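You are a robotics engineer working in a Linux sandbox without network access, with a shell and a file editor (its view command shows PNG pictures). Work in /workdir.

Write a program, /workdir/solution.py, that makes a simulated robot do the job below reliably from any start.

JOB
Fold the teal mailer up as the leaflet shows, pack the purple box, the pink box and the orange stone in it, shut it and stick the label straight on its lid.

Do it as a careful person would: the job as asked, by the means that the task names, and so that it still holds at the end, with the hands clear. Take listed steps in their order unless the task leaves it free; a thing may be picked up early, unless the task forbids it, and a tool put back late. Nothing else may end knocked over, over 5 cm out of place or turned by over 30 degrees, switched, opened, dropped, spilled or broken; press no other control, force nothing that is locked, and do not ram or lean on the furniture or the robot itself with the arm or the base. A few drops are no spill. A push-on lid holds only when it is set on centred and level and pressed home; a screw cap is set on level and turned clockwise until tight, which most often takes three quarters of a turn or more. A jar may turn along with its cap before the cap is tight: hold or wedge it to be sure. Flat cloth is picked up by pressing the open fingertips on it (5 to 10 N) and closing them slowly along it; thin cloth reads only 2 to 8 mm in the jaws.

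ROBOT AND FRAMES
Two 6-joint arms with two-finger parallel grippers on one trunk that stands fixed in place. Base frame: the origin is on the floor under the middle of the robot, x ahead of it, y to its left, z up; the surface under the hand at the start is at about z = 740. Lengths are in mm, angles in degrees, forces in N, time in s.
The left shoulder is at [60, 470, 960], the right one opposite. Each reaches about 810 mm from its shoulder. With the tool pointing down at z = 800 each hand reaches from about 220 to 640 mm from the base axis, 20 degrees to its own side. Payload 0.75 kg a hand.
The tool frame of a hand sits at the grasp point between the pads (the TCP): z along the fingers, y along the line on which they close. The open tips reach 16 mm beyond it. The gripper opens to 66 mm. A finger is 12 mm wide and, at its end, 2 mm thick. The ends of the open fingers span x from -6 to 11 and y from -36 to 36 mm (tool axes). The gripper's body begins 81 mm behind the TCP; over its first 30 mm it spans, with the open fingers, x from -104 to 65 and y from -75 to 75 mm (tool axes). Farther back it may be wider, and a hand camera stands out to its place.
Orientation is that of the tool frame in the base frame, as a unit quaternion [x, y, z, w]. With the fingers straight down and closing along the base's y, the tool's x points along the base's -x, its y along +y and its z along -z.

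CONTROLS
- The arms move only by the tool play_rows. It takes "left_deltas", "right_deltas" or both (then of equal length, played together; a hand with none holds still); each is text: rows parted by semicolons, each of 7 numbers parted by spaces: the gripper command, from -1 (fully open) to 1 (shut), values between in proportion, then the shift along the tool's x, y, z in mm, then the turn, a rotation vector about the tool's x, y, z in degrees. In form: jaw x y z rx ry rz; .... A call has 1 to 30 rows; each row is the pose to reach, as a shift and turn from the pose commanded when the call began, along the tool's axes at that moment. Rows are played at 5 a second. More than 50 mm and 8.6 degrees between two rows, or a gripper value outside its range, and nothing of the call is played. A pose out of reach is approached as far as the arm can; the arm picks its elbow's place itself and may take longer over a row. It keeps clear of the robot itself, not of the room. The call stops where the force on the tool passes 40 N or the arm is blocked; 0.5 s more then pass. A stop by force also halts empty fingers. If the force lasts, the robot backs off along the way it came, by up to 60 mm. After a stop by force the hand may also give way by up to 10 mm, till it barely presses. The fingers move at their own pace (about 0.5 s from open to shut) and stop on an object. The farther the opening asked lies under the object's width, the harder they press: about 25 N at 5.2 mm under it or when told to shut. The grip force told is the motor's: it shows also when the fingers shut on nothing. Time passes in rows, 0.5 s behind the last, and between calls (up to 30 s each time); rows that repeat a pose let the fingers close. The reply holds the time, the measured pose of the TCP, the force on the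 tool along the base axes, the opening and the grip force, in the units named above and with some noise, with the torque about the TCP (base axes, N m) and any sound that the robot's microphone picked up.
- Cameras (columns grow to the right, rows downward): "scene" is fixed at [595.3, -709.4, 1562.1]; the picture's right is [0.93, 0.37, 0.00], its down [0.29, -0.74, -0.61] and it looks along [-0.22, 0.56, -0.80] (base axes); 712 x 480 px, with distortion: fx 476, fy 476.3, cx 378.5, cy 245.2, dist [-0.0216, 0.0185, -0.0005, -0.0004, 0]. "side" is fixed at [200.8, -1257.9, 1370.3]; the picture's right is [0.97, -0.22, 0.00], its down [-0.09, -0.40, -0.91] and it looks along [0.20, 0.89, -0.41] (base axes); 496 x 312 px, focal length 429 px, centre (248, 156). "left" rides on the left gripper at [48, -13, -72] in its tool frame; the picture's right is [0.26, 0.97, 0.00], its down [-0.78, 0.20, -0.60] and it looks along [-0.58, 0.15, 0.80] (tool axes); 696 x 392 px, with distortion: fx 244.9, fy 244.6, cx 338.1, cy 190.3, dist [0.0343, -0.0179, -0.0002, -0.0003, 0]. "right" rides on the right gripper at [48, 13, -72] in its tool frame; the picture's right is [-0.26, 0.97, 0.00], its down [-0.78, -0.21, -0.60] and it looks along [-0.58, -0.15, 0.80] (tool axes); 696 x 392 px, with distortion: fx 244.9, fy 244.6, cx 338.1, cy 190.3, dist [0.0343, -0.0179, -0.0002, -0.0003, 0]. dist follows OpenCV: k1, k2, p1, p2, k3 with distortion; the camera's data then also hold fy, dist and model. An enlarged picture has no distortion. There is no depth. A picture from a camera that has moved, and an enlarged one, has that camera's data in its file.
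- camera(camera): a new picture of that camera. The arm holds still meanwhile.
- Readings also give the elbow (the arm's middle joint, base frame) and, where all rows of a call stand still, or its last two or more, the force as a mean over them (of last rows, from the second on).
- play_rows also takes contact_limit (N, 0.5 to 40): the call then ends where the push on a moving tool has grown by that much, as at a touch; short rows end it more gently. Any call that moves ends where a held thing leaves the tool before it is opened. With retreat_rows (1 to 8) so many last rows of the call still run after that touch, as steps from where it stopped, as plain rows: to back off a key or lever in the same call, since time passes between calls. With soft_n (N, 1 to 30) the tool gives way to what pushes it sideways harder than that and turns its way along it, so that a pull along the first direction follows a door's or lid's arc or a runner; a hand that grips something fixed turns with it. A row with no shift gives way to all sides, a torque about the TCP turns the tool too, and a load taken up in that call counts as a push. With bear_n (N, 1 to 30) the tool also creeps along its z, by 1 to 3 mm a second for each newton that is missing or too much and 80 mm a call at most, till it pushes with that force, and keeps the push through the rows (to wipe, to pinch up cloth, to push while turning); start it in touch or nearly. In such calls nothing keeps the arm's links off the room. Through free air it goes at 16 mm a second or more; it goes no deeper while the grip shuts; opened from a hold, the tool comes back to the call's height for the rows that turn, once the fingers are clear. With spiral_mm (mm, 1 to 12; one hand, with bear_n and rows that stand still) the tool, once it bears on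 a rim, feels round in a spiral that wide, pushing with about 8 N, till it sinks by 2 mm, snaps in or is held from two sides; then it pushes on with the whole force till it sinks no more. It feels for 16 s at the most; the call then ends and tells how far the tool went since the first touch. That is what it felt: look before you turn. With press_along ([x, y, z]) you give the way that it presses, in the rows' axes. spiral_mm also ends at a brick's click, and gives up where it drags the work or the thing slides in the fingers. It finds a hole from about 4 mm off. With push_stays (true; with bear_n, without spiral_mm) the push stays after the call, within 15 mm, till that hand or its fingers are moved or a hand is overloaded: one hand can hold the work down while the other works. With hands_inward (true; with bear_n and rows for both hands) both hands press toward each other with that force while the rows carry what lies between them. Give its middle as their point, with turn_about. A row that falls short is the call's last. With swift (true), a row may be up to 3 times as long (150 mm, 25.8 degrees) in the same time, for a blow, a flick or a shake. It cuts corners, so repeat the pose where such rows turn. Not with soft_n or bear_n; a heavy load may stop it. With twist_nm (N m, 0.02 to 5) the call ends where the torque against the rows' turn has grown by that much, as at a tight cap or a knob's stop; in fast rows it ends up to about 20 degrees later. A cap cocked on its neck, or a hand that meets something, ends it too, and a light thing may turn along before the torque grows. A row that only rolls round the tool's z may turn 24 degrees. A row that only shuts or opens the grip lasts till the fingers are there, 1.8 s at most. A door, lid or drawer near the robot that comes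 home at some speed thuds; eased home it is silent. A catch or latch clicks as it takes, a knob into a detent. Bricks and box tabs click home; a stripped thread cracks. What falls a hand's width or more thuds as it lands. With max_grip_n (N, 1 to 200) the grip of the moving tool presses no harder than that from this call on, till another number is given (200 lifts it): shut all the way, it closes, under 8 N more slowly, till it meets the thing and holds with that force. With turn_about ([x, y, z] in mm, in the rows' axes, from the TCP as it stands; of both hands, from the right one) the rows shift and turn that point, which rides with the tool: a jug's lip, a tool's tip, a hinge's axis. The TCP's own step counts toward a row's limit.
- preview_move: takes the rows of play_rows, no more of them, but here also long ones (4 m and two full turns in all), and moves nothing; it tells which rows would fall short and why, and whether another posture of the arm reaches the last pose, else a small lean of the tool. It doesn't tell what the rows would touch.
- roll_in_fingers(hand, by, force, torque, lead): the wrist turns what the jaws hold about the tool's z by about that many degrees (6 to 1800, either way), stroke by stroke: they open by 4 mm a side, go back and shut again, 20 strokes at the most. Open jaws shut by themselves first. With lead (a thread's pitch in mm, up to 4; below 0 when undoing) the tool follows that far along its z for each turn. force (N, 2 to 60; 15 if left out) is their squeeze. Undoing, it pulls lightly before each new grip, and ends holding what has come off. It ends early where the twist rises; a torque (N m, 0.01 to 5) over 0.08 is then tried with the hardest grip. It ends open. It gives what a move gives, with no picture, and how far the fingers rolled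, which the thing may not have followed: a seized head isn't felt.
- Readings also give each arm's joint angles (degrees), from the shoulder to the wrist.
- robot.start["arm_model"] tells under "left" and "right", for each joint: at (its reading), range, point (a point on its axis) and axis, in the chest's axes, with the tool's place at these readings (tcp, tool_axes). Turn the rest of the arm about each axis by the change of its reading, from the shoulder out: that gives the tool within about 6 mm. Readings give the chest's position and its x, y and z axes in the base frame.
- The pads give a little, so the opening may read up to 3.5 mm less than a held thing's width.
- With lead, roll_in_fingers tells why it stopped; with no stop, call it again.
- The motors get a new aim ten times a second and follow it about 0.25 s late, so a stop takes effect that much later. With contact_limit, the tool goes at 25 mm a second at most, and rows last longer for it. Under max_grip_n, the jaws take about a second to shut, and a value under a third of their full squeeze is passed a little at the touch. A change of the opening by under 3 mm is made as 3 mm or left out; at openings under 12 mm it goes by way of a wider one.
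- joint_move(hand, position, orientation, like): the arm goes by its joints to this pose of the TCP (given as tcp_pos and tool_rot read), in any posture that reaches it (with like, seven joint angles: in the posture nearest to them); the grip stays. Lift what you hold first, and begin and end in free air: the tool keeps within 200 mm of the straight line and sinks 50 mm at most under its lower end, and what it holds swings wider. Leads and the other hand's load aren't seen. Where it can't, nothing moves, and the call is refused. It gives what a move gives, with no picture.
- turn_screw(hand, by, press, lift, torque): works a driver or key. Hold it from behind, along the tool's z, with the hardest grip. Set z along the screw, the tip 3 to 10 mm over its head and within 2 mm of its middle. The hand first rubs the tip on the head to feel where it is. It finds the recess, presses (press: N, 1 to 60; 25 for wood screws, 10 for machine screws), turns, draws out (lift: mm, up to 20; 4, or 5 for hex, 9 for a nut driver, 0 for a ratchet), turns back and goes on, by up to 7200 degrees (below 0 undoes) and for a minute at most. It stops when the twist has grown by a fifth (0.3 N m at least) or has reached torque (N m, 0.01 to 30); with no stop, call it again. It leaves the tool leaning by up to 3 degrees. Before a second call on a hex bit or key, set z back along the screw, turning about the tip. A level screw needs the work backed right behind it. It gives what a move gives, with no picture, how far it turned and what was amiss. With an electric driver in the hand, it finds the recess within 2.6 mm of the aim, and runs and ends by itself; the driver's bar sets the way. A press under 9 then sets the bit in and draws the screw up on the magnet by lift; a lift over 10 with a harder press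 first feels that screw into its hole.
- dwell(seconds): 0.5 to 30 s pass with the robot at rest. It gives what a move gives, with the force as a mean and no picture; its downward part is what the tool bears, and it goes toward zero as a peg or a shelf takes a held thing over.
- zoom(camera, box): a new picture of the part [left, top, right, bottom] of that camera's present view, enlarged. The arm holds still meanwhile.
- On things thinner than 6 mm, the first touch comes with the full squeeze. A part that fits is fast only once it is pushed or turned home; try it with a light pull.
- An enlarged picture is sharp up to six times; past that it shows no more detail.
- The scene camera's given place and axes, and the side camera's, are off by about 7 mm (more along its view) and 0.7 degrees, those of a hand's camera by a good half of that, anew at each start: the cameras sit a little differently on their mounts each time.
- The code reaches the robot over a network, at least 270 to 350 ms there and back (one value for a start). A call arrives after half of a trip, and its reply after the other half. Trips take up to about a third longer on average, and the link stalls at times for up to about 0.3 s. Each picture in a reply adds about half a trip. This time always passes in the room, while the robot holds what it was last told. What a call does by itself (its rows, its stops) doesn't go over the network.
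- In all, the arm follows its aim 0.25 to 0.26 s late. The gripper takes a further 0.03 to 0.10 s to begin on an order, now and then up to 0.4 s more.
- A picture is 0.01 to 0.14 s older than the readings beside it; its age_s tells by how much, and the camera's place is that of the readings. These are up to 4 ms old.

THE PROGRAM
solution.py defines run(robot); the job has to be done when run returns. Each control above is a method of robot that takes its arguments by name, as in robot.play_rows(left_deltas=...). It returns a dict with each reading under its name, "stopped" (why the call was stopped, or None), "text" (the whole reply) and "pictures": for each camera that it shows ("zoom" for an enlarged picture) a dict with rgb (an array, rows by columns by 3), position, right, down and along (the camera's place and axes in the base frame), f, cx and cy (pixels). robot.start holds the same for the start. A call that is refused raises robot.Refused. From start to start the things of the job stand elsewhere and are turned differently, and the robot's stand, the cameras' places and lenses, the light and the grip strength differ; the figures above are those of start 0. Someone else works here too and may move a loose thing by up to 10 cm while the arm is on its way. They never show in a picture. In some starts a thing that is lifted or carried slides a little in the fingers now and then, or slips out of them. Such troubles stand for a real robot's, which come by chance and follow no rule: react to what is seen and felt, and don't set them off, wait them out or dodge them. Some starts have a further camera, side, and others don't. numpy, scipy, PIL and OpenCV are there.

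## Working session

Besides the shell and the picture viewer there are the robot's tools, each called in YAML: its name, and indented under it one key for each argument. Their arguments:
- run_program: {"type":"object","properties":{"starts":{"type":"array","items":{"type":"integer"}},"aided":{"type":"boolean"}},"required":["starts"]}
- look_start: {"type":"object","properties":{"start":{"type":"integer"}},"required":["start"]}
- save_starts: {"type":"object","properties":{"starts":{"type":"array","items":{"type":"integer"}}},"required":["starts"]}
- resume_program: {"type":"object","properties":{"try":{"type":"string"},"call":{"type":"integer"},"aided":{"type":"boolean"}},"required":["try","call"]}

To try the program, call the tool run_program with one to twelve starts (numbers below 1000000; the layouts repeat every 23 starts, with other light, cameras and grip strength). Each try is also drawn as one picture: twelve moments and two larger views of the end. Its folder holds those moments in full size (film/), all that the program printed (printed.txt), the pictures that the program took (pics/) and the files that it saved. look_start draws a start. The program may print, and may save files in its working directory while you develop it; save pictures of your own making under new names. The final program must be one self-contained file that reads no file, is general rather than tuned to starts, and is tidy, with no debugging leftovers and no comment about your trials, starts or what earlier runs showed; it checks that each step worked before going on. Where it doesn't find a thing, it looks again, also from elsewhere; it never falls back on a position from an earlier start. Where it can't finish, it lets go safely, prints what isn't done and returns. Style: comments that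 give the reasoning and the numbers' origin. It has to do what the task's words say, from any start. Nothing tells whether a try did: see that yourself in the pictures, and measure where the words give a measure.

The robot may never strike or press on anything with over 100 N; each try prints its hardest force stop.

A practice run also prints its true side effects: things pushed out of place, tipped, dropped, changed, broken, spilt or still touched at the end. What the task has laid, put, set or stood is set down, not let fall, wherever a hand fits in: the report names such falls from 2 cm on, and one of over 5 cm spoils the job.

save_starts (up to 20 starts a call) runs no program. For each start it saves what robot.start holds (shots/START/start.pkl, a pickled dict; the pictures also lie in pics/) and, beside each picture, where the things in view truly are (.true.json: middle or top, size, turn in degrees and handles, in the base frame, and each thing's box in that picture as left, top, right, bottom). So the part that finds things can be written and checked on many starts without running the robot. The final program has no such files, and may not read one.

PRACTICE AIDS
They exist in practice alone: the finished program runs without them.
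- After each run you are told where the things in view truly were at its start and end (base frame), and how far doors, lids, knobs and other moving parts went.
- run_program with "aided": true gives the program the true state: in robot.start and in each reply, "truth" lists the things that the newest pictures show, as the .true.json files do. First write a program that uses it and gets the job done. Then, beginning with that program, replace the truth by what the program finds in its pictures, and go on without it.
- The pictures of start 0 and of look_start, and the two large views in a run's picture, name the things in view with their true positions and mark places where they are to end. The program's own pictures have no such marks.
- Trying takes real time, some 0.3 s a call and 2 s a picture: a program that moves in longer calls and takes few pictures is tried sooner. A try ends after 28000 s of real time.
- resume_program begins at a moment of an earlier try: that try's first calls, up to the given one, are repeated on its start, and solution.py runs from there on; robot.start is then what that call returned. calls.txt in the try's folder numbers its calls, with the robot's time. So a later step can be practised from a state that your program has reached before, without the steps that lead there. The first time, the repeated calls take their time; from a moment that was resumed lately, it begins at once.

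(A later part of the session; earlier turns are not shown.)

```bash
cd /workdir && cat src/b_see.py src/c_cal.py
```

```text
# ---------------------------------------------------------------- pictures

class View:
    """A picture with its camera. p and R (right, down, along) are the best known true pose."""

    def __init__(self, picture):
        self.rgb = np.asarray(picture["rgb"])[..., :3]
        self.p = np.array(picture["position"], float)
        self.R = nearest_rotation(np.column_stack([picture["right"], picture["down"], picture["along"]]).astype(float))
        self.f = vec(picture["f"], picture.get("fy", picture["f"]))
        self.centre = vec(picture["cx"], picture["cy"]) - 0.5
        self.dist = np.array(picture.get("dist", np.zeros(5)), float)
        smooth = cv2.GaussianBlur(self.rgb.astype(np.float32), (0, 0), 0.6)
        red, green, blue = smooth[..., 0], smooth[..., 1], smooth[..., 2]
        # The card has half as much red as green and blue, under any of the lights; greys give 0.
        self.teal = (0.7 * green + 0.3 * blue - red) / (green + red + 30)
        self.bright = smooth.max(2)
        self.red = red

    def project(self, points, p=None, R=None):
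        local = (points - (self.p if p is None else p)) @ (self.R if R is None else R)
        depth = np.maximum(local[..., 2], 1e-3)
        x, y = local[..., 0] / depth, local[..., 1] / depth
        k1, k2, p1, p2, k3 = self.dist
        r = np.minimum(x * x + y * y, 3.2)       # beyond the picture's corners the polynomial folds back
        gain = 1 + r * (k1 + r * (k2 + r * k3))
        return np.stack([x * gain + 2 * p1 * x * y + p2 * (r + 2 * x * x),
                         y * gain + p1 * (r + 2 * y * y) + 2 * p2 * x * y], -1) * self.f + self.centre

    def rays(self, pixels):
        K = np.array([[self.f[0], 0, self.centre[0]], [0, self.f[1], self.centre[1]], [0, 0, 1]])
        flat = cv2.undistortPoints(np.asarray(pixels, float).reshape(-1, 1, 2), K, self.dist)[:, 0]
        return np.c_[flat, np.ones(len(flat))] @ self.R.T

    def on_plane(self, pixels, z):
        rays = self.rays(pixels)
        return self.p + rays * ((z - self.p[2]) / np.minimum(rays[:, 2:], -1e-3))


def sample(image, pixels):
    """Bilinear lookup; NaN outside the picture."""
    pixels = np.clip(pixels, -1e4, 1e4).astype(np.float32)
    shape = pixels.shape[:-1]
    if pixels.size == 0:
        return np.zeros(shape + image.shape[2:], np.float32)
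    grid = pixels if pixels.ndim == 3 else pixels.reshape(-1, 1, 2)
    found = cv2.remap(image.astype(np.float32, copy=False), grid, None, cv2.INTER_LINEAR, borderValue=(np.nan,) * 4)
    return found.reshape(shape + image.shape[2:])


# ---------------------------------------------------------------- the mailer

# The blank in its own frame: origin in the middle of the floor panel, X to the right along the
# box, Y towards the lid. Measured on rectified pictures of the flat card, which is 3 mm thick.
CARD = 3.0
HALF_X, HALF_Y, WALL = 93.3, 52.6, 58.0


def mirrored(half):
    return half + [(-x, y) for x, y in half[::-1] if x]


def panels():
    """name: (parent, a point on its crease, the way from the crease into the panel, outline)."""
    made = {
        "floor": (None, (0, 0), (0, 1), mirrored([(HALF_X, -HALF_Y), (HALF_X, HALF_Y)])),
        "front": ("floor", (0, -HALF_Y), (0, -1), mirrored([(0, -100), (7, -103), (10, -110), (91, -110), (91, -HALF_Y)])),
        "back": ("floor", (0, HALF_Y), (0, 1), mirrored([(91, HALF_Y), (91, 111.5)])),
        "lid": ("back", (0, 110.7), (0, 1), mirrored([(83, 111.5), (83, 213)])),
        "flap": ("lid", (0, 211.7), (0, 1), mirrored([(78, 213), (78, 240), (76, 250), (71, 257.5), (63, 262.5), (54, 264)])),
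    }
    ear = [(91, 55), (135, 55), (139.5, 59), (139.5, 93), (114, 108), (91, 108.5)]
    for s, tag in ((-1, "L"), (1, "R")):
        for name, parent, crease, outline in (
                ("front ear", "front", 90.0, [(x, -y) for x, y in ear]),
                ("back ear", "back", 90.0, ear),
                ("wing", "lid", 82.0, [(83, 113), (100, 118.5), (110, 126.5), (120, 139), (132, 157), (132, 189), (83, 205)]),
                ("outer", "floor", HALF_X, [(HALF_X, -54), (152.5, -54), (152.5, 54), (HALF_X, 54)]),
                ("top", "outer " + tag, 151.3, [(152.5, -50), (158.2, -49.7), (158.2, 49.7), (152.5, 50)]),
                ("inner", "top " + tag, 158.2, [(158.2, -49.7), (215.2, -46.7), (215.2, 46.7), (158.2, 49.7)])):
            made[f"{name} {tag}"] = (parent, (s * crease, 0), (s, 0), [(s * x, y) for x, y in outline])
    return {name: (parent, vec(*at, 0), vec(*way, 0), np.array(outline, float))
            for name, (parent, at, way, outline) in made.items()}


PANELS = panels()


def rim_samples():
    """Points every 4 mm round each panel: panel name, point, outward normal, and whether the edge is cut."""
    found = {}
    for name, (_, _, _, outline) in PANELS.items():
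        turn = np.sign(cv2.contourArea(outline.astype(np.float32), True))
        points, normals = [], []
        for a, b in zip(outline, np.roll(outline, -1, 0)):
            length = np.linalg.norm(b - a)
            if length >= 7:
                along = (b - a) / length
                for t in np.linspace(2.5, length - 2.5, max(1, int(length / 4))):
                    points.append(np.r_[a + along * t, 0])
                    normals.append(vec(along[1], -along[0], 0) * turn)
        found[name] = np.array(points), np.array(normals)
    return found


RIMS = rim_samples()


class Mailer:
    """Where the mailer lies and how far each crease is folded."""

    def __init__(self, x, y, yaw, angles=None):
        self.x, self.y, self.yaw = x, y, yaw
        self.angles = dict(angles or {name: 0.0 for name in PANELS if name != "floor"})

    def copy(self, **changes):
        made = Mailer(self.x, self.y, self.yaw, self.angles)
        made.__dict__.update(changes)
        return made

    def folded(self, angles):
        return Mailer(self.x, self.y, self.yaw, {**self.angles, **angles})

    @property
    def axes(self):
        return about_z(self.yaw)

    def at(self, x, y, z):
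        """A point of the box's frame (z above the table) in the robot's frame."""
        return self.axes @ vec(x, y, z) + vec(self.x, self.y, TABLE)

    def local(self, point):
        return (np.asarray(point, float) - vec(self.x, self.y, TABLE)) @ self.axes

    def frames(self):
        """For each panel the rotation and shift that take the flat blank's mid-plane to its place."""
        frames = {"floor": (self.axes, vec(self.x, self.y, TABLE + CARD / 2))}
        for name, (parent, crease, way, _) in PANELS.items():
            if parent:
                R, t = frames[parent]
                fold = turned(cross(way, UP) * self.angles[name])
                frames[name] = (R @ fold, t + R @ (crease - fold @ crease))
        return frames

    def on(self, name, x, y, z=0.0):
        """Where the blank's point (x, y) on this panel is, z off its mid-plane towards the inner face."""
        R, t = self.frames()[name]
        return R @ vec(x, y, z) + t


def inside(outline, points):
    """Which of the 2D points lie in the polygon."""
    a, b = outline, np.roll(outline, -1, 0)
    x, y = points[:, :1], points[:, 1:2]
    straddles = (a[:, 1] > y) != (b[:, 1] > y)
    with np.errstate(divide="ignore", invalid="ignore"):
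        beyond = x < a[:, 0] + (y - a[:, 1]) * (b[:, 0] - a[:, 0]) / (b[:, 1] - a[:, 1])
    return (straddles & beyond).sum(1) % 2 == 1


def card_along(frames, eye, points):
    """How far along the ray from the eye through each point (1 = the point) the first panel lies."""
    first = np.full(len(points), np.inf)
    for name, (R, t) in frames.items():
        origin, rays = (eye - t) @ R, (points - eye) @ R
        outline = PANELS[name][3]
        for face in (-CARD / 2, CARD / 2):
            with np.errstate(divide="ignore", invalid="ignore"):
                reach = (face - origin[2]) / rays[:, 2]
            hits = origin[:2] + rays[:, :2] * reach[:, None]
            near = np.flatnonzero((reach > 0) & (reach < first) & (hits > outline.min(0)).all(1) & (hits < outline.max(0)).all(1))
            near = near[inside(outline, hits[near])]
            first[near] = reach[near]
    return first


def outline_points(mailer, view, p, R):
    """The points of the card's faces that lie on its outline in this view.

    Returns their panel's name, their place on the blank, their pixels and the outline's normal there."""
    frames = mailer.frames()
    names, spots, points, normals, tangents = [], [], [], [], []
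    for name, (Q, t) in frames.items():
        rim, out = RIMS[name]
        rim = rim + UP * CARD / 2 * np.sign((p - t) @ Q[:, 2])
        names += [name] * len(rim)
        spots.append(rim)
        points.append(rim @ Q.T + t)
        normals.append(out @ Q.T)
        tangents.append(np.cross(out, UP) @ Q.T)
    names, spots, points, normals, tangents = np.array(names), *map(np.vstack, (spots, points, normals, tangents))
    pixels = view.project(points, p, R)
    height, width = view.teal.shape
    keep = ((points - p) @ R[:, 2] > 25) & (pixels > 4).all(1) & (pixels < (width - 5, height - 5)).all(1)
    names, spots, points, normals, tangents, pixels = (a[keep] for a in (names, spots, points, normals, tangents, pixels))
    sight = points - p
    sight /= np.linalg.norm(sight, axis=1)[:, None]
    side = np.cross(tangents, sight)
    side /= np.linalg.norm(side, axis=1)[:, None] + 1e-9
    facing = (side * normals).sum(1)
    side *= np.sign(facing)[:, None]
    keep = (np.abs(facing) > 0.15) & np.isinf(card_along(frames, p, points + 4 * side))
    along = view.project(points + 0.5 * tangents, p, R) - pixels
    across = np.c_[along[:, 1], -along[:, 0]] / (np.linalg.norm(along, axis=1)[:, None] + 1e-9)
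    across *= np.sign((across * (view.project(points + 0.5 * side, p, R) - pixels)).sum(1))[:, None]
    return names[keep], spots[keep], pixels[keep], across[keep]


def teal_edges(view, pixels, across, reach):
    """Along each normal the nearest strong step from teal to something that is not the (black) robot."""
    steps = np.arange(-reach - 4, reach + 4.1, 0.5)
    line = pixels[:, None] + across[:, None] * steps[None, :, None]
    teal, red = sample(view.teal, line), sample(view.red, line)
    drop = np.nan_to_num(teal[:, 6:-10] - teal[:, 10:-6])
    clean = (teal[:, 2:-14] > 0.13) & (teal[:, 14:-2] < 0.08) & (red[:, 16:] > 62)
    rank = np.where(clean, drop * (1 - 0.4 * np.abs(steps[8:-8]) / reach), 0)
    best, rows = rank.argmax(1), np.arange(len(pixels))
    window = np.clip(best[:, None] + np.arange(-3, 4), 0, drop.shape[1] - 1)
    weight = np.maximum(drop[rows[:, None], window], 0) ** 2 + 1e-9
    offset = (weight * steps[8:-8][window]).sum(1) / weight.sum(1)
    return pixels + across * offset[:, None], rank[rows, best] > 0.05


def fit_mailer(mailer, views, loose, camera_sigma, reaches=(24, 14, 8, 5, 3, 3)):
    """Fit the mailer's outline to the views.

    loose maps "x", "y", "yaw" and crease names to how far each may be off (one sigma); each camera may be
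    off by camera_sigma (mm, degrees). Returns the fitted mailer, the cameras' poses, and details of the fit."""
    keys = list(loose)
    sigma = np.r_[[loose[k] for k in keys], np.tile(np.repeat(camera_sigma, 3), len(views))]
    x = np.zeros(len(sigma))

    def state(x):
        made = mailer.copy()
        for key, change in zip(keys, x):
            if key in made.angles:
                made.angles[key] += change
            else:
                setattr(made, key, getattr(made, key) + change)
        shifts = x[len(keys):].reshape(-1, 6)
        return made, [(v.p + d[:3], turned(d[3:]) @ v.R) for v, d in zip(views, shifts)]

    def misses(x, matches):
        made, poses = state(x)
        frames = made.frames()
        out = []
        for view, pose, (groups, spots, target, across) in zip(views, poses, matches):
            points = np.empty_like(spots)
            for name, rows in groups.items():
                points[rows] = spots[rows] @ frames[name][0].T + frames[name][1]
            out.append(((view.project(points, *pose) - target) * across).sum(1))
        return np.concatenate(out)

    for reach in reaches:
        made, poses = state(x)
        matches, expected = [], 0
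        for view, pose in zip(views, poses):
            names, spots, pixels, across = outline_points(made, view, *pose)
            target, seen = teal_edges(view, pixels, across, reach)
            expected += int((sample(view.red, pixels + 3 * across) > 62).sum() + (sample(view.teal, pixels + 3 * across) > 0.13).sum())
            groups = {name: np.flatnonzero(names[seen] == name) for name in set(names[seen])}
            matches.append((groups, spots[seen], target[seen], across[seen]))
        scale = max(0.7, reach / 5)
        for _ in range(2):
            miss = misses(x, matches)
            J = np.column_stack([(misses(x + d, matches) - miss) / 0.02 for d in 0.02 * np.eye(len(x))])
            # Neighbouring points err alike, so a point counts as much as a pixel error of twice the scale.
            weight = 1 / (1 + (miss / scale) ** 2) / (2 * scale) ** 2
            information = (J.T * weight) @ J
            x = x - np.linalg.solve(information + np.diag(sigma ** -2.0), (J.T * weight) @ miss + x / sigma ** 2)
    good = int((np.abs(misses(x, matches)) < 1.5).sum())
    spread = np.sqrt(np.diag(np.linalg.inv(information + np.diag(sigma ** -2.0))))
    return (*state(x), dict(good=good, share=good / max(expected, 1), information=information, spread=dict(zip(keys, spread))))


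# ---------------------------------------------------------------- finding the blank, calibrating the arms

def plan_view(view, image, z, cell, x_range=(100, 900), y_range=(-800, 700)):
    """An image laid out on a level plane: rows run along x, columns along y."""
    x, y = np.meshgrid(np.arange(*x_range, cell), np.arange(*y_range, cell), indexing="ij")
    points = np.stack([x, y, np.full(x.shape, z)], -1).astype(float)
    ahead = (points - view.p) @ view.R[:, 2] > 0.45 * np.linalg.norm(points - view.p, axis=-1)
    return sample(image, np.where(ahead[..., None], view.project(points), -99)), points


def find_blank(views):
    """Search every place and turn for the flat blank. Returns it and the share of it that was matched."""
    cell, half = 5, 60
    evidence = 0
    for view in views:
        teal, points = plan_view(view, view.teal, TABLE + CARD, cell)
        red = plan_view(view, view.red, TABLE + CARD, cell)[0]
        evidence = evidence + np.where(teal > 0.13, 1.0, np.where(red > 75, -1.0, 0.0))
    evidence = np.clip(evidence, -1, 1).astype(np.float32)
    best = (-np.inf, None)
    for yaw in range(0, 360, 4):
        shape = np.zeros((2 * half + 1,) * 2, np.uint8)
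        for _, _, _, outline in PANELS.values():
            cv2.fillPoly(shape, [np.round((outline @ about_z(yaw)[:2, :2].T)[:, ::-1] / cell + half).astype(np.int32)], 1)
        template = 2.0 * shape - cv2.dilate(shape, np.ones((9, 9), np.uint8))
        score = cv2.filter2D(evidence, -1, template.astype(np.float32), borderType=cv2.BORDER_CONSTANT)
        at = np.unravel_index(score.argmax(), score.shape)
        if score[at] / shape.sum() > best[0]:
            best = (score[at] / shape.sum(), Mailer(*points[at][:2], wrap(yaw)))
    return best[1], best[0]


def finger_wire(opening):
    """Points on the outline of the last 25 mm of both fingers, as the hand camera sees them, and points just past them."""
    edges = (((12.4, 12.8, -9), (7.2, 2.2, 16), 7), ((7.2, 0, 16), (-2.5, 0, 16), 3), ((-2.5, 0, 16), (-11.1, 2.3, -9), 7))
    points, beyond = [], []
    for s in (-1, 1):
        for a, b, count in edges:
            a, b = (vec(v[0], s * (v[1] + opening / 2), v[2]) for v in (a, b))
            for f in np.linspace(0.15, 0.85, count) if count > 3 else (0.35, 0.55, 0.75):
                points.append(a + (b - a) * f)
                beyond.append(points[-1] + 0.3 * s * unit(b - a))
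    return np.array(points), np.array(beyond)


def camera_seat(arm, views):
    """How far the hand camera sits from its nominal place, from the open fingers' outline in its pictures."""
    view = views[0]
    image = np.mean([v.bright for v in views], 0)       # the fingers stay, the background averages out
    points, beyond = finger_wire(66)

    def pixels(shift):
        return view.project(points - shift, arm.lens, arm.lens_axes)

    along = view.project(beyond, arm.lens, arm.lens_axes) - pixels(0)
    out = np.c_[-along[:, 1], along[:, 0]] / np.linalg.norm(along, axis=1)[:, None]
    grid = np.stack(np.meshgrid(*[np.arange(-13.0, 14)] * 3), -1).reshape(-1, 1, 3)
    tone = np.log(image + 15)
    contrast = np.clip(sample(tone, pixels(grid) + 2 * out) - sample(tone, pixels(grid) - 2 * out), -0.5, 0.7)
    shift = grid[np.argmax(contrast.mean(1) - 2e-4 * (grid[:, 0] ** 2).sum(1)), 0]
    steps = np.arange(-4, 4.1, 0.25)
    for _ in range(3):
        line = sample(image, pixels(shift)[:, None] + out[:, None] * steps[None, :, None])
        rise = np.maximum(line[:, 8:] - line[:, :-8], 0) ** 4 + 1e-6
        target = pixels(shift) + out * ((rise * steps[4:-4]).sum(1) / rise.sum(1))[:, None]
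        shift = least_squares(lambda d: np.r_[((pixels(d) - target) * out).sum(1), 0.05 * d], shift, loss="soft_l1", f_scale=0.4).x
    return shift


class Sighting:
    """A hand camera's pose relative to the mailer, with the arm's readings at that moment."""

    def __init__(self, arm, mailer, pose, information):
        self.side, self.q, self.way, self.load = arm.side, arm.q.copy(), arm.way.copy(), arm.load_signs(arm.q)
        self.p, self.R = mailer.local(pose[0]), mailer.axes.T @ pose[1]
        into = np.kron(np.eye(2), mailer.axes)
        # What the error model leaves unexplained is about 0.7 mm and 0.15 degrees.
        covariance = np.linalg.inv(into.T @ information @ into + 1e-4 * np.eye(6)) + np.diag([0.5] * 3 + [0.02] * 3)
        self.whiten = np.linalg.cholesky(np.linalg.inv(covariance)).T


def calibrate(arms, mailer, sightings, seats):
    """Fit both arms' errors and the mailer's place to the sightings. Returns the mailer and each sighting's misfit."""
    sigma = {side: ERROR_SIGMA.copy() for side in SIDES}
    prior = {side: np.zeros(30) for side in SIDES}
    for side, seat in seats.items():
        prior[side][SEAT][:3], sigma[side][SEAT][:3] = seat, 0.4

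    def misses(side, error, place):
        placed = Mailer(*place)
        out = [(error - prior[side]) / sigma[side]]
        for s in sightings:
            if s.side == side:
                p, R = arms[side].camera_pose(s.q, error, s.way, s.load)
                out.append(s.whiten @ np.r_[placed.local(p) - s.p, np.degrees(cv2.Rodrigues(placed.axes.T @ R @ s.R.T)[0].ravel())])
        return np.concatenate(out)

    x = np.r_[arms["left"].error, arms["right"].error, mailer.x, mailer.y, mailer.yaw]
    for _ in range(4):
        normal, gradient, misfit = np.eye(63) * 1e-4, np.zeros(63), []
        for k, side in enumerate(SIDES):
            columns = np.r_[30 * k:30 * k + 30, 60:63]
            own = x[columns]
            miss = misses(side, own[:30], own[30:])
            J = np.column_stack([(misses(side, (own + d)[:30], (own + d)[30:]) - miss) / 0.01 for d in 0.01 * np.eye(33)])
            size = np.sqrt((miss[30:].reshape(-1, 6) ** 2).mean(1))
            weight = np.r_[np.ones(30), np.repeat(1 / np.maximum(size / 1.5, 1), 6)]
            normal[np.ix_(columns, columns)] += (J.T * weight) @ J
            gradient[columns] += (J.T * weight) @ miss
            misfit += list(size)
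        x = x - np.linalg.solve(normal, gradient)
    arms["left"].error, arms["right"].error = x[:30], x[30:60]
    return mailer.copy(x=x[60], y=x[61], yaw=x[62]), np.array(misfit)


class Eyes(Rig):
    """The robot with its cameras."""

    def __init__(self, robot):
        super().__init__(robot)
        self.fixed = {}          # the fixed cameras' corrected poses
        self.mailer = None

    def look(self, camera, box=None):
        if box is None:
            view = View(self.call("camera", camera=camera)["pictures"][camera])
        else:
            view = View(self.call("zoom", camera=camera, box=[int(v) for v in box])["pictures"]["zoom"])
        if camera in SIDES:
            view.p, view.R = self.arms[camera].camera_pose(self.arms[camera].q)
        elif camera in self.fixed:
            view.p, view.R = self.fixed[camera]
        return view

    def rest(self, side):
        """The hand's station beside the work, high and out of the cameras' way."""
        return vec(300, 400 * self.arms[side].sign, 1000), tool_axes(-UP, vec(0, 1, 0)), -1

    def sight(self, side, sightings):
        """Take a hand picture of the flat blank and note where it was taken from."""
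        arm, view = self.arms[side], self.look(side)
        wide = sum(s.side == side for s in sightings) < 3
        tries = [self.mailer] + ([find_blank([view])[0]] if wide else [])
        fits = [(fit_mailer(m, [view], {}, (12, 4), (40, 28, 20, 14, 8, 5, 3, 3) if wide else (20, 14, 8, 5, 3, 3)), m) for m in tries]
        (_, poses, fit), placed = max(fits, key=lambda f: f[0][2]["good"])
        if fit["good"] >= 60 and fit["share"] > 0.6:
            sightings.append(Sighting(arm, placed, poses[0], fit["information"]))
        return view, fit
```

```bash
cd /workdir && cat src/d_shape.py
```

```text
# ---------------------------------------------------------------- keeping the hands clear

class Solid:
    """A convex body, given as rings of four corners each."""

    def __init__(self, rings):
        rings = np.array(rings, float)
        self.planes = np.unique(ConvexHull(rings.reshape(-1, 3)).equations.round(4), axis=0)
        edges = [(r[k], r[k - 1]) for r in rings for k in range(4)] + [(a[k], b[k]) for a, b in zip(rings, rings[1:]) for k in range(4)]
        self.points = np.unique(np.vstack([np.linspace(a, b, int(np.linalg.norm(b - a) / 22) + 2) for a, b in edges]).round(2), axis=0)

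    def distance(self, points):
        return (points @ self.planes[:, :3].T + self.planes[:, 3]).max(1)


def hand_part(*sections):
    """From rectangular sections: depth behind the fingertips, x from, x to, y from, y to."""
    return Solid([[(x0, y0, -d), (x1, y0, -d), (x1, y1, -d), (x0, y1, -d)] for d, x0, x1, y0, y1 in sections])


# Measured on pictures of the gripper; the origin is the point between the fingertips' ends.
FINGER = hand_part((0, -4.8, 4.9, 0, 2.2), (30, -16, 14, 0, 14), (65, -28, 28, 0, 25), (90, -28, 28, 0, 25))
PALM = (hand_part((88, -32, 28, -75, 75), (125, -32, 28, -75, 75)),       # rail
        hand_part((125, -37, 33, -35, 35), (245, -37, 33, -35, 35)),      # motor and wrist
        hand_part((86, 28, 64, -26, 26), (122, 28, 64, -26, 26)),         # the camera in use
        hand_part((100, -114, -32, -26, 26), (165, -114, -32, -26, 26)))  # the stalk opposite
PALM_POINTS = np.vstack([part.points for part in PALM])


def hand_points(station):
    """Points on the palm and on the fingers of a hand at this station."""
    tip, R, jaw = station
    finger = FINGER.points + (0, 16.5 * (1 - jaw), 0)
    return PALM_POINTS @ R.T + tip, np.vstack([finger, finger * (1, -1, 1)]) @ R.T + tip


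def hand_distance(station, points, fingers=True):
    """How near the points come to the hand, or to its palm alone."""
    tip, R, jaw = station
    local = (points - tip) @ R
    local = local[(np.abs(local - (-25, 0, -120)) < (140, 125, 175)).all(1)]
    if not len(local):
        return 50.0
    parts = [part.distance(local).min() for part in PALM]
    if fingers:
        parts.append(FINGER.distance(np.c_[local[:, 0], np.abs(local[:, 1]) - 16.5 * (1 - jaw), local[:, 2]]).min())
    return min(parts)


def plate_distance(points):
    """The plate that carries the arms ends at x = 175 and is 833 high."""
    return np.maximum(points[:, 0] - 175, points[:, 2] - 833).min()


def surface_samples(name):
    outline = PANELS[name][3]
    grid = np.stack(np.meshgrid(*[np.arange(a + 8, b, 18) for a, b in zip(outline.min(0), outline.max(0))]), -1).reshape(-1, 2)
    grid = grid[inside(outline, grid)]
    return np.vstack([RIMS[name][0][::2], np.c_[grid, np.zeros(len(grid))]])


SURFACES = {name: surface_samples(name) for name in PANELS}


def card_points(mailer, names=PANELS):
    frames = mailer.frames()
    return np.vstack([SURFACES[name] @ frames[name][0].T + frames[name][1] for name in names])


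class Surroundings:
    """What a hand has to keep clear of: the table, the robot's own plate, things, card that stands up, the other hand."""

    def __init__(self, things, mailers, touched=(), others=()):
        self.things, self.others = things, others
        card = np.unique(np.vstack([card_points(m, [name for name in PANELS if name not in touched or name == "floor"]) for m in mailers]).round(1), axis=0)
        self.points = np.vstack([card[card[:, 2] > TABLE + 8]] + [thing.points for thing in things])

    def clearance(self, station):
        palm, fingers = hand_points(station)
        hand = np.vstack([palm, fingers])
        gaps = [palm[:, 2].min() - TABLE - CARD, plate_distance(hand), hand_distance(station, self.points)]
        gaps += [thing.distance(hand).min() for thing in self.things]
        gaps += [min(hand_distance(other, hand), hand_distance(station, np.vstack(hand_points(other)))) - 4 for other in self.others]
        return min(gaps)


def other_side(side):
    return SIDES[side == "left"]


def some(stations, count=5):
    return [stations[k] for k in np.unique(np.linspace(0, len(stations) - 1, count).round().astype(int))]


class Hands(Eyes):
    """The robot, choosing among ways to hold its hands and finding paths between them."""

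    things = ()

    def station(self, side):
        return self.arms[side].aim() + (self.arms[side].jaw,)

    def go(self, side, stations, **options):
        return self.move(**{side: stations}, **options)

    def around(self, side, touched=(), mailers=None, others=None):
        others = [self.station(other_side(side))] if others is None else others
        return Surroundings(self.things, mailers or [self.mailer], touched, others)

    def rank(self, side, options, around, count=1):
        """The cheapest of (cost, stations) pairs, once tight reach and clearance are charged for."""
        arm, reached, found = self.arms[side], [], []
        for cost, stations in options:
            q, room = arm.postures(stations)
            if room.min() > 0 and np.abs(np.diff(q, axis=0)).max(initial=0) < 100:
                reached.append((cost + max(0, 30 - room.min()) ** 2 / 30 + np.abs(q[:, 5]).max() / 60, len(reached), stations, q))
        for cost, _, stations, q in sorted(reached):
            if len(found) >= count and cost >= found[count - 1][0]:
                break
            gap = 20
            for station, angles in zip(some(stations), some(q)):
                if gap > 3:
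                    # The robot shuns its plate by its own readings, which are a little off.
                    tcp, R = arm.chain(angles)[:2]
                    gap = min(gap, around.clearance(station), plate_distance(np.vstack(hand_points((tcp + R @ TIP, R, station[2])))) - 3)
            if gap > 3:
                found = sorted(found + [(cost + (20 - gap) ** 2 / 6, stations)], key=lambda f: f[0])
        return found[:count]

    def best(self, side, options, around):
        return (self.rank(side, options, around) or [(np.inf, None)])[0]

    def choose(self, side, options, around, purpose):
        stations = self.best(side, options, around)[1]
        if stations is None:
            raise GiveUp(f"the {side} hand has no room to {purpose}")
        return stations

    def pair(self, side, options, touched, helps, held, mailers):
        """The cheapest way for one hand to work while the other stays at the last station of a way to help."""
        found = (np.inf, None, None)
        for cost, work in self.rank(side, options, self.around(side, touched, mailers[:1], []), 20):
            if cost < found[0]:
                more, help_ = self.best(other_side(side), helps, self.around(other_side(side), held, mailers, some(work)))
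                found = min(found, (cost + more, work, help_), key=lambda f: f[0])
        return found

    def travel(self, side, goal, settle=0):
        """Go from one free place to another by the joints, over whatever stands between."""
        arm, around, start = self.arms[side], self.around(side), self.station(side)
        enough = min(25, around.clearance(start) - 2, around.clearance(goal) - 2)
        paths = []
        for height in (0, 40, 80, 130, 190, 250):
            ends = []
            for tip, R, jaw in (start, goal):
                raised = [(tip + UP * height + unit((arm.points[1] - tip) * (1, 1, 0)) * back, R, jaw) for back in range(0, height + 1, 20)]
                room = arm.postures(raised)[1]
                ends.append(raised[np.argmax(np.minimum(room, 3))])
            q = arm.postures([start] + ends + [goal])[0]
            rows = []
            for a, b, jaw in zip(q, q[1:], (start[2], goal[2], goal[2])):
                count = int(np.ceil(np.abs((b - a) / (3, 3, 4, 7, 6, 7)).max() + 1e-6))
                rows += [(a + (b - a) * f, jaw) for f in np.arange(1, count + 1) / count]
            poses = [arm.true_pose(q, way=np.zeros(6)) + (jaw,) for q, jaw in rows[::2]]
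            paths.append((min(around.clearance((tcp + R @ TIP, R, jaw)) for tcp, R, jaw in poses), rows))
            if paths[-1][0] >= enough:
                break
        rows = max(paths, key=lambda path: path[0])[1]
        rows[-1] = (arm.posture(*goal[:2], rows[-1][0])[0], goal[2])
        done = self.play({side: rows})
        if done and settle and self.lag(side) > 1.2:
            done = self.play({side: rows[-1:]}, from_reading=True)
        return done

    def make_room(self, side, *stations):
        """Send the other hand aside where it is near these stations."""
        other = self.station(other_side(side))
        if min(np.linalg.norm(other[0] - s[0]) for s in stations) < 330:
            self.park(other_side(side))

    def park(self, side):
        self.travel(side, self.rest(side))
```

```bash
cd /workdir && cat src/e_fold.py
```

```text
# ---------------------------------------------------------------- folding

SHUT, OPEN = 1.0, -1.0
TAGS = {"L": -1, "R": 1}
TAG_OF = {"left": "L", "right": "R"}


def branch(name):
    """A panel with all that hang on it."""
    return [name] + [n for child, (parent, *_) in PANELS.items() if parent == name for n in branch(child)]


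def rest_after(peak):
    """The angle that a crease springs back to, as measured on the ears and walls."""
    return 0.56 * (peak - 6.5)


def swung(mailer, name, angle):
    """The mailer at some moments while this crease folds to the angle."""
    return [mailer.folded({name: a}) for a in np.linspace(mailer.angles[name], angle, 8)]


def leaning(out, lean, slant=0.0, roll=0.0):
    """Tool axes: the fingers down and closing along out, the wrist leaning towards out, then slanted round it."""
    return turned(out * slant) @ tool_axes(-UP * cosd(lean) - out * sind(lean), out) @ about_z(roll)


def low_corner(R, width=2.2):
    """How far a fingertip's lowest corner lies under its middle."""
    return 5 * abs(R[2, 0]) + width * abs(R[2, 1])


def backed(station, distance, jaw=None):
    """The station drawn back along the fingers."""
    return station[0] - distance * station[1][:, 2], station[1], station[2] if jaw is None else jaw


def raised(station, height):
    return (station[0] + UP * height,) + tuple(station[1:])


def carried(station, name, before, after):
    """The station of a hand that holds this panel, once the mailer has moved or folded."""
    (R, t), (Q, u) = before.frames()[name], after.frames()[name]
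    return u + Q @ R.T @ (station[0] - t), Q @ R.T @ station[1], SHUT


class Edge:
    """A free edge of the flat blank: the panel that folds, a point of its crease, the way out, and how far the edge is."""

    def __init__(self, mailer, name, along):
        _, crease, out, _ = PANELS[name]
        self.name, self.aside = name, abs(along) * (name == "front")
        self.length = {"front": 57.4, "outer": 121.9}.get(name.split(" ")[0], 49.5)
        self.width = 182 if name == "front" else 54
        self.start = max(mailer.angles[name], np.degrees(13 / self.length))      # where a finger fits under it
        self.crease, self.out = mailer.at(*(crease + along * np.abs(cross(out, UP)))), mailer.axes @ out

    def way(self, angle):
        return self.out * cosd(angle) + UP * sind(angle)

    def at(self, radius, angle, off=0.0):
        """A point off the panel's outer face."""
        return self.crease + UP * CARD / 2 + radius * self.way(angle) + (CARD / 2 + off) * self.way(angle - 90)


def edges(mailer, name):
    """Places to work on a panel's edge: the middle of an ear's straight end, both sides of the front wall's notch."""
    return [Edge(mailer, name, along) for along in ((-65, -38, 38, 65) if name == "front" else (75,) if "ear" in name else (-25, 0, 25))]


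class Folder(Hands):
    # ------------------------------------------------------------ raking up a flat edge

    def rake_ways(self, mailer, name):
        for edge in edges(mailer, name):
            for slant in (0, -10, 10, -20, 20, -30, 30):
                for roll in (0, 180):
                    for tilt in (38, 31):
                        yield edge.aside / 30 + abs(slant) * 0.8 + (38 - tilt), self.rake_stations(edge, slant, roll, tilt)

    @staticmethod
    def rake_stations(edge, slant, roll, tilt):
        def grip(opening, rise):
            """The outer tip on the table just beyond the edge, and the inner one this far above the card."""
            R = leaning(edge.out, np.degrees(np.arcsin((CARD + rise) / opening)), slant, roll)
            outer = edge.at(edge.length + 4.5, 0) + UP * low_corner(R)
            return outer - R[:, 1] * np.sign(R[:, 1] @ edge.out) * opening / 2, R, jaw_for(opening)

        start, axis = grip(66, 0.3), cross(edge.out, UP)
        closing = [grip(66 - 3.2 * k, rise) for k, rise in enumerate((-0.5, -0.9, -1.2, -1.5, -1.7, -1.9), 1)]
        tip, R, jaw = closing[3]
        return [raised(start, 45), start] + closing + [(edge.crease + turned(axis * tilt) @ (tip - edge.crease), turned(axis * tilt) @ R, jaw)]

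    def rake(self, side, name):
        """Pinch a flat panel between a fingertip at its edge and one pressing near its crease, and tip it up."""
        arm = self.arms[side]
        above, start, *closing, end = self.choose(side, self.rake_ways(self.mailer, name), self.around(side), "lift an edge")
        edge, swing = edges(self.mailer, name)[0], turn_of(end[1] @ closing[3][1].T)
        push = -12 * UP - 2.5 * edge.out
        self.travel(side, above)
        self.go(side, [raised(start, 7), start, arm.pushing(start, -3 * UP)], step=5, free=False)
        self.note(side, "down")
        # The hand levels out as the jaws close, until the inner tip drags the edge against the outer one.
        for station in closing:
            self.go(side, [arm.pushing(station, push)] * 2, free=False, max_grip_n=10)
            if arm.opening > 33 * (1 - station[2]) + 0.8 and self.reply[side + "_gripper_force"] > 7:
                break
        self.note(side, "in")
        hinge = edge.crease + edge.out * (4.5 + min(edge.length - arm.opening, 0)) + UP * CARD
        turns = [turned(unit(swing) * a) for a in np.r_[2, np.linspace(7, np.linalg.norm(swing), 6)]]
        path = [(hinge + Q @ (station[0] - hinge), Q @ station[1], jaw_for(arm.opening - 9)) for Q in turns]
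        self.go(side, [arm.pushing(s, -11 * UP) for s in path], turn=8, free=False, max_grip_n=6)
        self.note(side, "up", True)
        # The inner tip comes out of the crease upright, while the outer one swings clear of the edge.
        leave = [arm.pushing(s[:2] + (OPEN,), -2 * UP) for s in path[:2:-1]]
        self.go(side, leave + [raised(backed(path[3], 0, OPEN), h) for h in (6, 50)], turn=8, free=False, max_grip_n=200)
        self.mailer = self.mailer.folded({name: 0.56 * (np.linalg.norm(swing) - 11)})

    # ------------------------------------------------------------ holding the blank

    def press_ways(self, side, mailer):
        home = unit((self.arms[side].points[1] - mailer.at(0, 0, 0)) * (1, 1, 0))
        leans = [(home, 10)] + [(about_z(heading) @ home, lean) for heading in (0, -35, 35) for lean in (25, 40)]
        for x in (-65, -35, 0, 35, 65):
            for y in (-20, 31):
                for out, lean in leans:
                    for roll in (0, 90, -90):
                        station = (mailer.at(x, y, CARD + 1), leaning(out, lean, 0, roll), SHUT)
                        yield abs(lean - 25) / 5 + abs(x) / 7, [raised(station, 70), station]

    def press(self, side, stations):
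        above, station = stations
        self.travel(side, above)
        self.go(side, [raised(station, 8)])
        self.go(side, [station, self.arms[side].pushing(station, -15 * UP)], step=4, free=False)
        self.note(side, "press")

    def lift_off(self, side):
        tip, R = self.arms[side].tip()
        self.go(side, [(tip, R), (tip + UP * 80, R)], free=False)

    def pinch_ways(self, side, mailer, name):
        """Ways to take an upright panel from above, 18 mm under its top edge, with the pads in its plane."""
        Q = mailer.frames()[name][0]
        normal, down = Q[:, 2], -Q @ PANELS[name][2]
        spots = [(x, -92) for x in (-60, -28, 28, 60)] if name == "front" else [(TAGS[name[-1]] * 122, 84)]
        for spot in spots:
            for slant in (0, -15, 15, -30, 30):
                for roll in (0, 180):
                    station = (mailer.on(name, *spot), turned(normal * slant) @ tool_axes(down, normal) @ about_z(roll), jaw_for(40))
                    yield abs(slant) / 8, [backed(station, 55), station]

    def pinch(self, side, name, work=()):
        around = self.around(side, branch(name), others=some(work, 8) or None)
        return self.take_hold(side, *self.choose(side, self.pinch_ways(side, self.mailer, name), around, "take hold of the blank"))

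    def take_hold(self, side, above, station):
        arm = self.arms[side]
        self.travel(side, above)
        self.go(side, [station], step=15, settle=1)
        self.go(side, [station[:2] + (SHUT,)] * 4, max_grip_n=200)
        self.note(side, "pinch")
        return 1.0 < arm.opening < 6

    def bear_down(self, side, force):
        """The arms give 4 mm for each newton sideways, so a hand holds the blank by pressing it on the table."""
        arm = self.arms[side]
        self.go(side, [arm.pushing(arm.tip() + (arm.jaw,), -force * UP)], step=5, free=False)

    def let_go(self, side):
        station = self.arms[side].tip() + (SHUT,)
        self.go(side, [station] + [backed(station, 0, jaw_for(40))] * 2 + [backed(station, 55, jaw_for(40))], step=20)

    def hoisted(self, side, point):
        """The station of a hand on the front wall that tips the blank about the flap's end, so that this point rises 20 mm."""
        tip, R = self.arms[side].tip()
        hinge, Q = self.mailer.at(0, 264, 0), turned(self.mailer.axes[:, 0] * np.degrees(20 / (self.mailer.local(point)[1] - 264)))
        return hinge + Q @ (tip - hinge), Q @ R, SHUT

    # ------------------------------------------------------------ folding a panel that lies on the table

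    def sweep_ways(self, mailer, name, peak):
        for edge in edges(mailer, name):
            for lean in (30, 20):
                for slant in (0, -15, 15, -30, 30):
                    for roll in (0, 180):
                        R = leaning(edge.out, lean, slant, roll)
                        yield (30 - lean) / 2 + abs(slant) / 5 + edge.aside / 8, self.sweep_stations(edge, edge.start, peak, R, 50 if lean == 30 else 66)

    @staticmethod
    def sweep_stations(edge, start, peak, R, opening):
        outward = R[:, 1] * np.sign(R[:, 1] @ edge.out)
        finger = np.degrees(np.arctan2(-R[2, 2], -R[:, 2] @ edge.out))
        lowest = TABLE + 2 + 5 * abs(R[2, 0]) + 2.2 * abs(R[2, 1])

        def station(angle):
            """The edge lies on the outer finger's pad, until the panel stands steeper than the finger and its tip takes over."""
            if angle >= finger:
                tip = edge.at(edge.length - 14, angle)
            else:
                tip = edge.at(edge.length, angle)
                tip = tip + R[:, 2] * min((tip[2] - lowest) / -R[2, 2], np.interp(angle - start, [15, 45], [11, 14]))
            return tip - outward * opening / 2, R, jaw_for(opening)

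        arc = [station(a) for a in np.linspace(start, peak, int((peak - start) * edge.length / 500) + 2)]
        outside = (arc[0][0] + 10 * edge.out,) + arc[0][1:]
        return [raised(outside, 50), outside] + arc

    def sweep(self, side, name, peak, stations, holder=None):
        """Set a finger against a panel's edge and push it over to this angle.

        A holder on the front wall first lifts the blank, so that the finger gets under an edge that lies flat."""
        arm, edge = self.arms[side], edges(self.mailer, name)[0]
        above, outside, *arc = stations
        angles = np.linspace(edge.start, peak, len(arc))
        if holder:
            down = self.arms[holder].tip() + (SHUT,)
            self.go(holder, [self.hoisted(holder, outside[0])], step=12, free=False)
        self.go(side, [raised(outside, 6), outside], step=15)
        arc = [arm.pushing(s, -edge.out * np.interp(a, [15, 40], [edge.width / 60, 0])) for s, a in zip(arc, angles)]
        self.go(side, arc[:1], step=4, free=False)
        self.note(side, "under", True)
        if holder:
            self.go(holder, [down], step=8, free=False)
            self.bear_down(holder, 10)
            self.note(side, "down", True)
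        self.go(side, arc[1:], step=12, free=False)
        self.note(side, "peak", True)
        rest = rest_after(peak)
        back = [s for s, a in zip(arc, angles) if a > rest - 600 / edge.length][::-1]
        clear = (back[-1][0] + 22 * edge.way(rest),) + back[-1][1:]
        self.go(side, back[1:] + [clear, raised(clear, 40)], step=15)
        self.mailer = self.mailer.folded({name: rest})

    # ------------------------------------------------------------ folding an ear of the upright front wall

    def ear_ways(self, mailer, name, peak):
        upright = mailer
        for turn in range(0, 360, 45):
            R = leaning(about_z(turn) @ mailer.axes[:, 0], 0)
            # Where it meets the ear's top edge, the pair of shut fingers is about 22 mm thick.
            arc = [(upright.folded({name: a}).on(name, TAGS[name[-1]] * 131, -82, -12), R, SHUT) for a in np.linspace(-25, peak, 14)]
            yield 0, [raised(arc[0], 50)] + arc

    def turn_ear(self, side, name, peak, stations, holder):
        above, *arc = stations
        self.bear_down(holder, 10)
        self.go(side, arc[:1], step=15)
        self.go(side, arc[1:], step=10, free=False)
        self.note(side, "peak", True)
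        rest = rest_after(peak)
        back = arc[:int(len(arc) * (rest + 5) / (peak + 25)) - 1:-1]
        self.go(side, back + [raised(back[-1], 50)], step=15)
        self.mailer = self.mailer.folded({name: rest})

    def fold(self, name, peak):
        """One hand holds the blank while the other bends a crease to this angle."""
        ways, bend = (self.ear_ways, self.turn_ear) if "front ear" in name else (self.sweep_ways, self.sweep)
        by_wall = name != "front" and self.mailer.angles["front"] > 60
        plans = {}
        for side in SIDES:
            helps = self.pinch_ways(other_side(side), self.mailer, "front") if by_wall else self.press_ways(other_side(side), self.mailer)
            plans[side] = self.pair(side, ways(self.mailer, name, peak), branch(name), list(helps),
                                    ("front",) * by_wall, swung(self.mailer, name, peak))
        side = min(plans, key=lambda side: plans[side][0])
        cost, work, hold = plans[side]
        if work is None:
            raise GiveUp(f"the hands have no room to fold the {name}")
        self.report(side, cost, work, hold)
        self.make_room(side, work[0])
        self.travel(side, work[0])
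        if by_wall:
            self.take_hold(other_side(side), *hold)
            # Left to itself the wall sinks back a little each time that it is held.
            upright = self.mailer.folded({"front": 80})
            self.go(other_side(side), [carried(hold[1], "front", self.mailer, upright)], free=False)
        else:
            self.press(other_side(side), hold)
        bend(side, name, peak, work, other_side(side) if by_wall else None)
        (self.let_go if by_wall else self.lift_off)(other_side(side))

    # ------------------------------------------------------------ raising the back wall, rolling the sides

    def raise_ways(self, mailer, tag):
        """Ways to pinch a back ear and swing the back wall up by it, as far as the hand can lean."""
        name, start = "back ear " + tag, mailer.angles["back"]
        normal = mailer.frames()[name][0][:, 2]
        lid = card_points(mailer, branch("lid"))
        for spot in ((111, 95), (120, 86)):
            for lean in range(-20, 31, 7):
                for roll in (0, 180):
                    R = tool_axes(np.cross(normal, np.cross(normal, turned(mailer.axes[:, 0] * lean) @ UP)), normal) @ about_z(roll)
                    grip = (mailer.on(name, TAGS[tag] * spot[0], spot[1]), R, jaw_for(36))
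                    if hand_distance(grip, lid) < 8:
                        continue
                    for end in {min(89, start + gain) for gain in range(30, 71, 6)}:
                        arc = [carried(grip, name, mailer, mailer.folded({"back": start + f * (end - start), name: mailer.angles[name] * (1 - f) + 88 * f}))
                               for f in np.linspace(0, 1, 9)[1:]]
                        yield 2 * max(0, 48 - end) if start < 20 else 2 * (89 - end) + 40 * (end < 89), [backed(grip, 55), grip] + arc

    def raise_back(self):
        """Hand over hand, as no hand can lean through a right angle. Returns the hand that ends up holding the wall."""
        def plan(side):
            return self.best(side, self.raise_ways(self.mailer, TAG_OF[side]), self.around(side, branch("back")))

        holder = None
        for _ in range(4):
            side = other_side(holder) if holder else min(SIDES, key=lambda side: plan(side)[0])
            above, grip, *arc = self.choose(side, self.raise_ways(self.mailer, TAG_OF[side]), self.around(side, branch("back")), "raise the back wall")
            self.take_hold(side, above, grip)
            if holder:
                self.let_go(holder)
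                self.park(holder)
            holder = side
            self.go(side, [self.arms[side].pushing(s, -2 * UP) for s in arc], turn=5, free=False)
            self.note(side, "up", True)
            gain = turn_of(arc[-1][1] @ grip[1].T) @ self.mailer.axes[:, 0]
            self.mailer = self.mailer.folded({"back": self.mailer.angles["back"] + gain})
            if self.mailer.angles["back"] > 86:
                self.bear_down(side, 8)
                return side
        raise GiveUp("the back wall does not come upright")

    def roll_ways(self, mailer, tag, swing):
        for slant in (16, 10, 24):
            for lean in (12, 4, 20):
                for roll in (0, 180):
                    yield abs(slant - 16) / 4 + abs(lean - 12) / 4, self.roll_stations(mailer, tag, slant, lean, roll, swing)

    @staticmethod
    def roll_stations(mailer, tag, slant, lean, roll, swing):
        """The inner fingertip pushes the side up, over and down inside; the outer one comes down behind the wall.

        With a swing, the outer finger starts that far round towards the front wall. It pushes that wall upright
        just when the side's top closes over the ear, which then keeps it so."""
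        s = TAGS[tag]
        out, rear = s * mailer.axes[:, 0], mailer.axes[:, 1]
        along = -25 if swing else 0

        def inner_tip(total, lean, swing, depth=0):
            """Tool axes, the way from the inner to the outer finger, and the inner pad's end with the panel folded by total."""
            R = leaning(out, lean, s * slant) @ about_z(s * swing)
            top = min(0.72 * total, 88)
            normal = out * cosd(total) + UP * sind(total)
            x, z = HALF_X - 7 * sind(top) - 43 * sind(total), 59.5 + 7 * cosd(top) + 43 * cosd(total)
            reach = (4.85 + 0.35 * depth) * abs(R[:, 0] @ normal) + (2.2 + 0.39 * depth) * max(0, R[:, 1] @ normal)
            return mailer.at(s * x, along, z) + normal * (CARD / 2 + reach), R

        def station(pad, R, opening):
            return pad + R[:, 1] * opening / 2, R @ about_z(roll), jaw_for(opening)

        def to_front(pad, R):
            return station(pad, R, (mailer.local(pad)[1] + 53 + 4.85 * abs(R[:, 0] @ rear)) / -(R[:, 1] @ rear))

        def to_side(pad, R, spare):
            return station(pad, R, min(66, (95 + spare - s * mailer.local(pad)[0]) / (R[:, 1] @ out)))

        # At first the side's edge rides on the finger's back, 14 mm from its end.
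        pad, R = inner_tip(0, lean, swing, 14)
        pad = pad - out * 14 * sind(lean)
        stations = [station(pad + 122 * (out * cosd(a) + UP * (sind(a) - 1)), R, 20) for a in np.linspace(mailer.angles["outer " + tag] - 6, 90, 6)]
        stations += [station(*inner_tip(total, lean, swing), opening) for total, opening in ((20, 45), (40, 66), (60, 66), (80, 66), (100, 66))]
        if swing:
            stations += [to_front(*inner_tip(total, lean, swing)) for total in (100, 115)]
            stations += [station(*inner_tip(115, lean, swing * f), 66) for f in (1, 0.67, 0.33)]
        for total, spare in ((115, 8), (127, 1), (140, 0), (152, 0), (162, 0)):
            stations.append(to_side(*inner_tip(total, np.interp(total, [115, 162], [lean, 4]), 0), spare))
        # Rocking the shut jaws lifts the tabs over the floor, then draws them into their slots.
        stations += [(mailer.at(s * 90, along, 18), leaning(out, lean, s * slant, roll), SHUT) for lean in (4, 8, -4)]
        return [raised(stations[0], 50)] + stations

    def roll(self, side, tag, swing):
        arm = self.arms[side]
        touched = branch("outer " + tag) + ["front ear " + tag, "back ear " + tag, "front"]
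        above, *path = self.choose(side, self.roll_ways(self.mailer, tag, swing), self.around(side, touched), "roll a side wall")
        self.travel(side, above)
        self.go(side, path[:1], step=15)
        self.go(side, path[1:-3], step=7, free=False)
        self.note(side, "rolled", True)
        for station in path[-3:]:
            self.go(side, [arm.pushing(station, -8 * UP)] * 4, turn=3, free=False, max_grip_n=200)
            self.note(side, "squeeze", True)
        closed = 6 < arm.opening < 11
        self.let_go(side)
        self.mailer = self.mailer.folded({"front": 88, **{f"{name} {tag}": 90 for name in ("front ear", "back ear", "outer", "top", "inner")}})
        return closed

    def seat_ways(self, mailer, tag):
        s = TAGS[tag]
        for turn in (90, 60, 120):
            for slant in (8, 16):
                for roll in (0, 180):
                    station = (mailer.at(s * 87.5, -20, 62), leaning(s * mailer.axes[:, 0], 0, s * slant, s * turn + roll), SHUT)
                    yield abs(turn - 90) / 10 + slant / 8, [raised(station, 40), station]

    def seat(self, side, tag):
        """Press the tabs home through the top of the wall."""
        above, station = self.choose(side, self.seat_ways(self.mailer, tag), self.around(side, branch("outer " + tag) + ["front ear " + tag, "back ear " + tag]), "press the tabs home")
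        self.travel(side, above)
        self.go(side, [raised(station, 8)], settle=1)
        for force in (10, 20, 30):
            self.go(side, [station, self.arms[side].pushing(station, -force * UP)][force>10:], step=5, free=False)
            self.note(side, "seat", True)
        self.go(side, [station, above], step=10, free=False)

    def wall_ways(self, mailer, tag):
        """Ways to take a finished side wall from above."""
        s = TAGS[tag]
        for along in (-10, -25):
            for slant in (16, 8, 24):
                for roll in (0, 180):
                    station = (mailer.at(s * 90, along, 36), leaning(s * mailer.axes[:, 0], 0, s * slant, roll), jaw_for(40))
                    yield abs(slant - 16) / 4 + abs(along) / 10, [backed(station, 55), station]

    def hold_wall(self, side, tag):
        touched = branch("outer " + tag) + ["front ear " + tag, "back ear " + tag]
        self.take_hold(side, *self.choose(side, self.wall_ways(self.mailer, tag), self.around(side, touched), "hold a side wall"))
        self.bear_down(side, 10)
```

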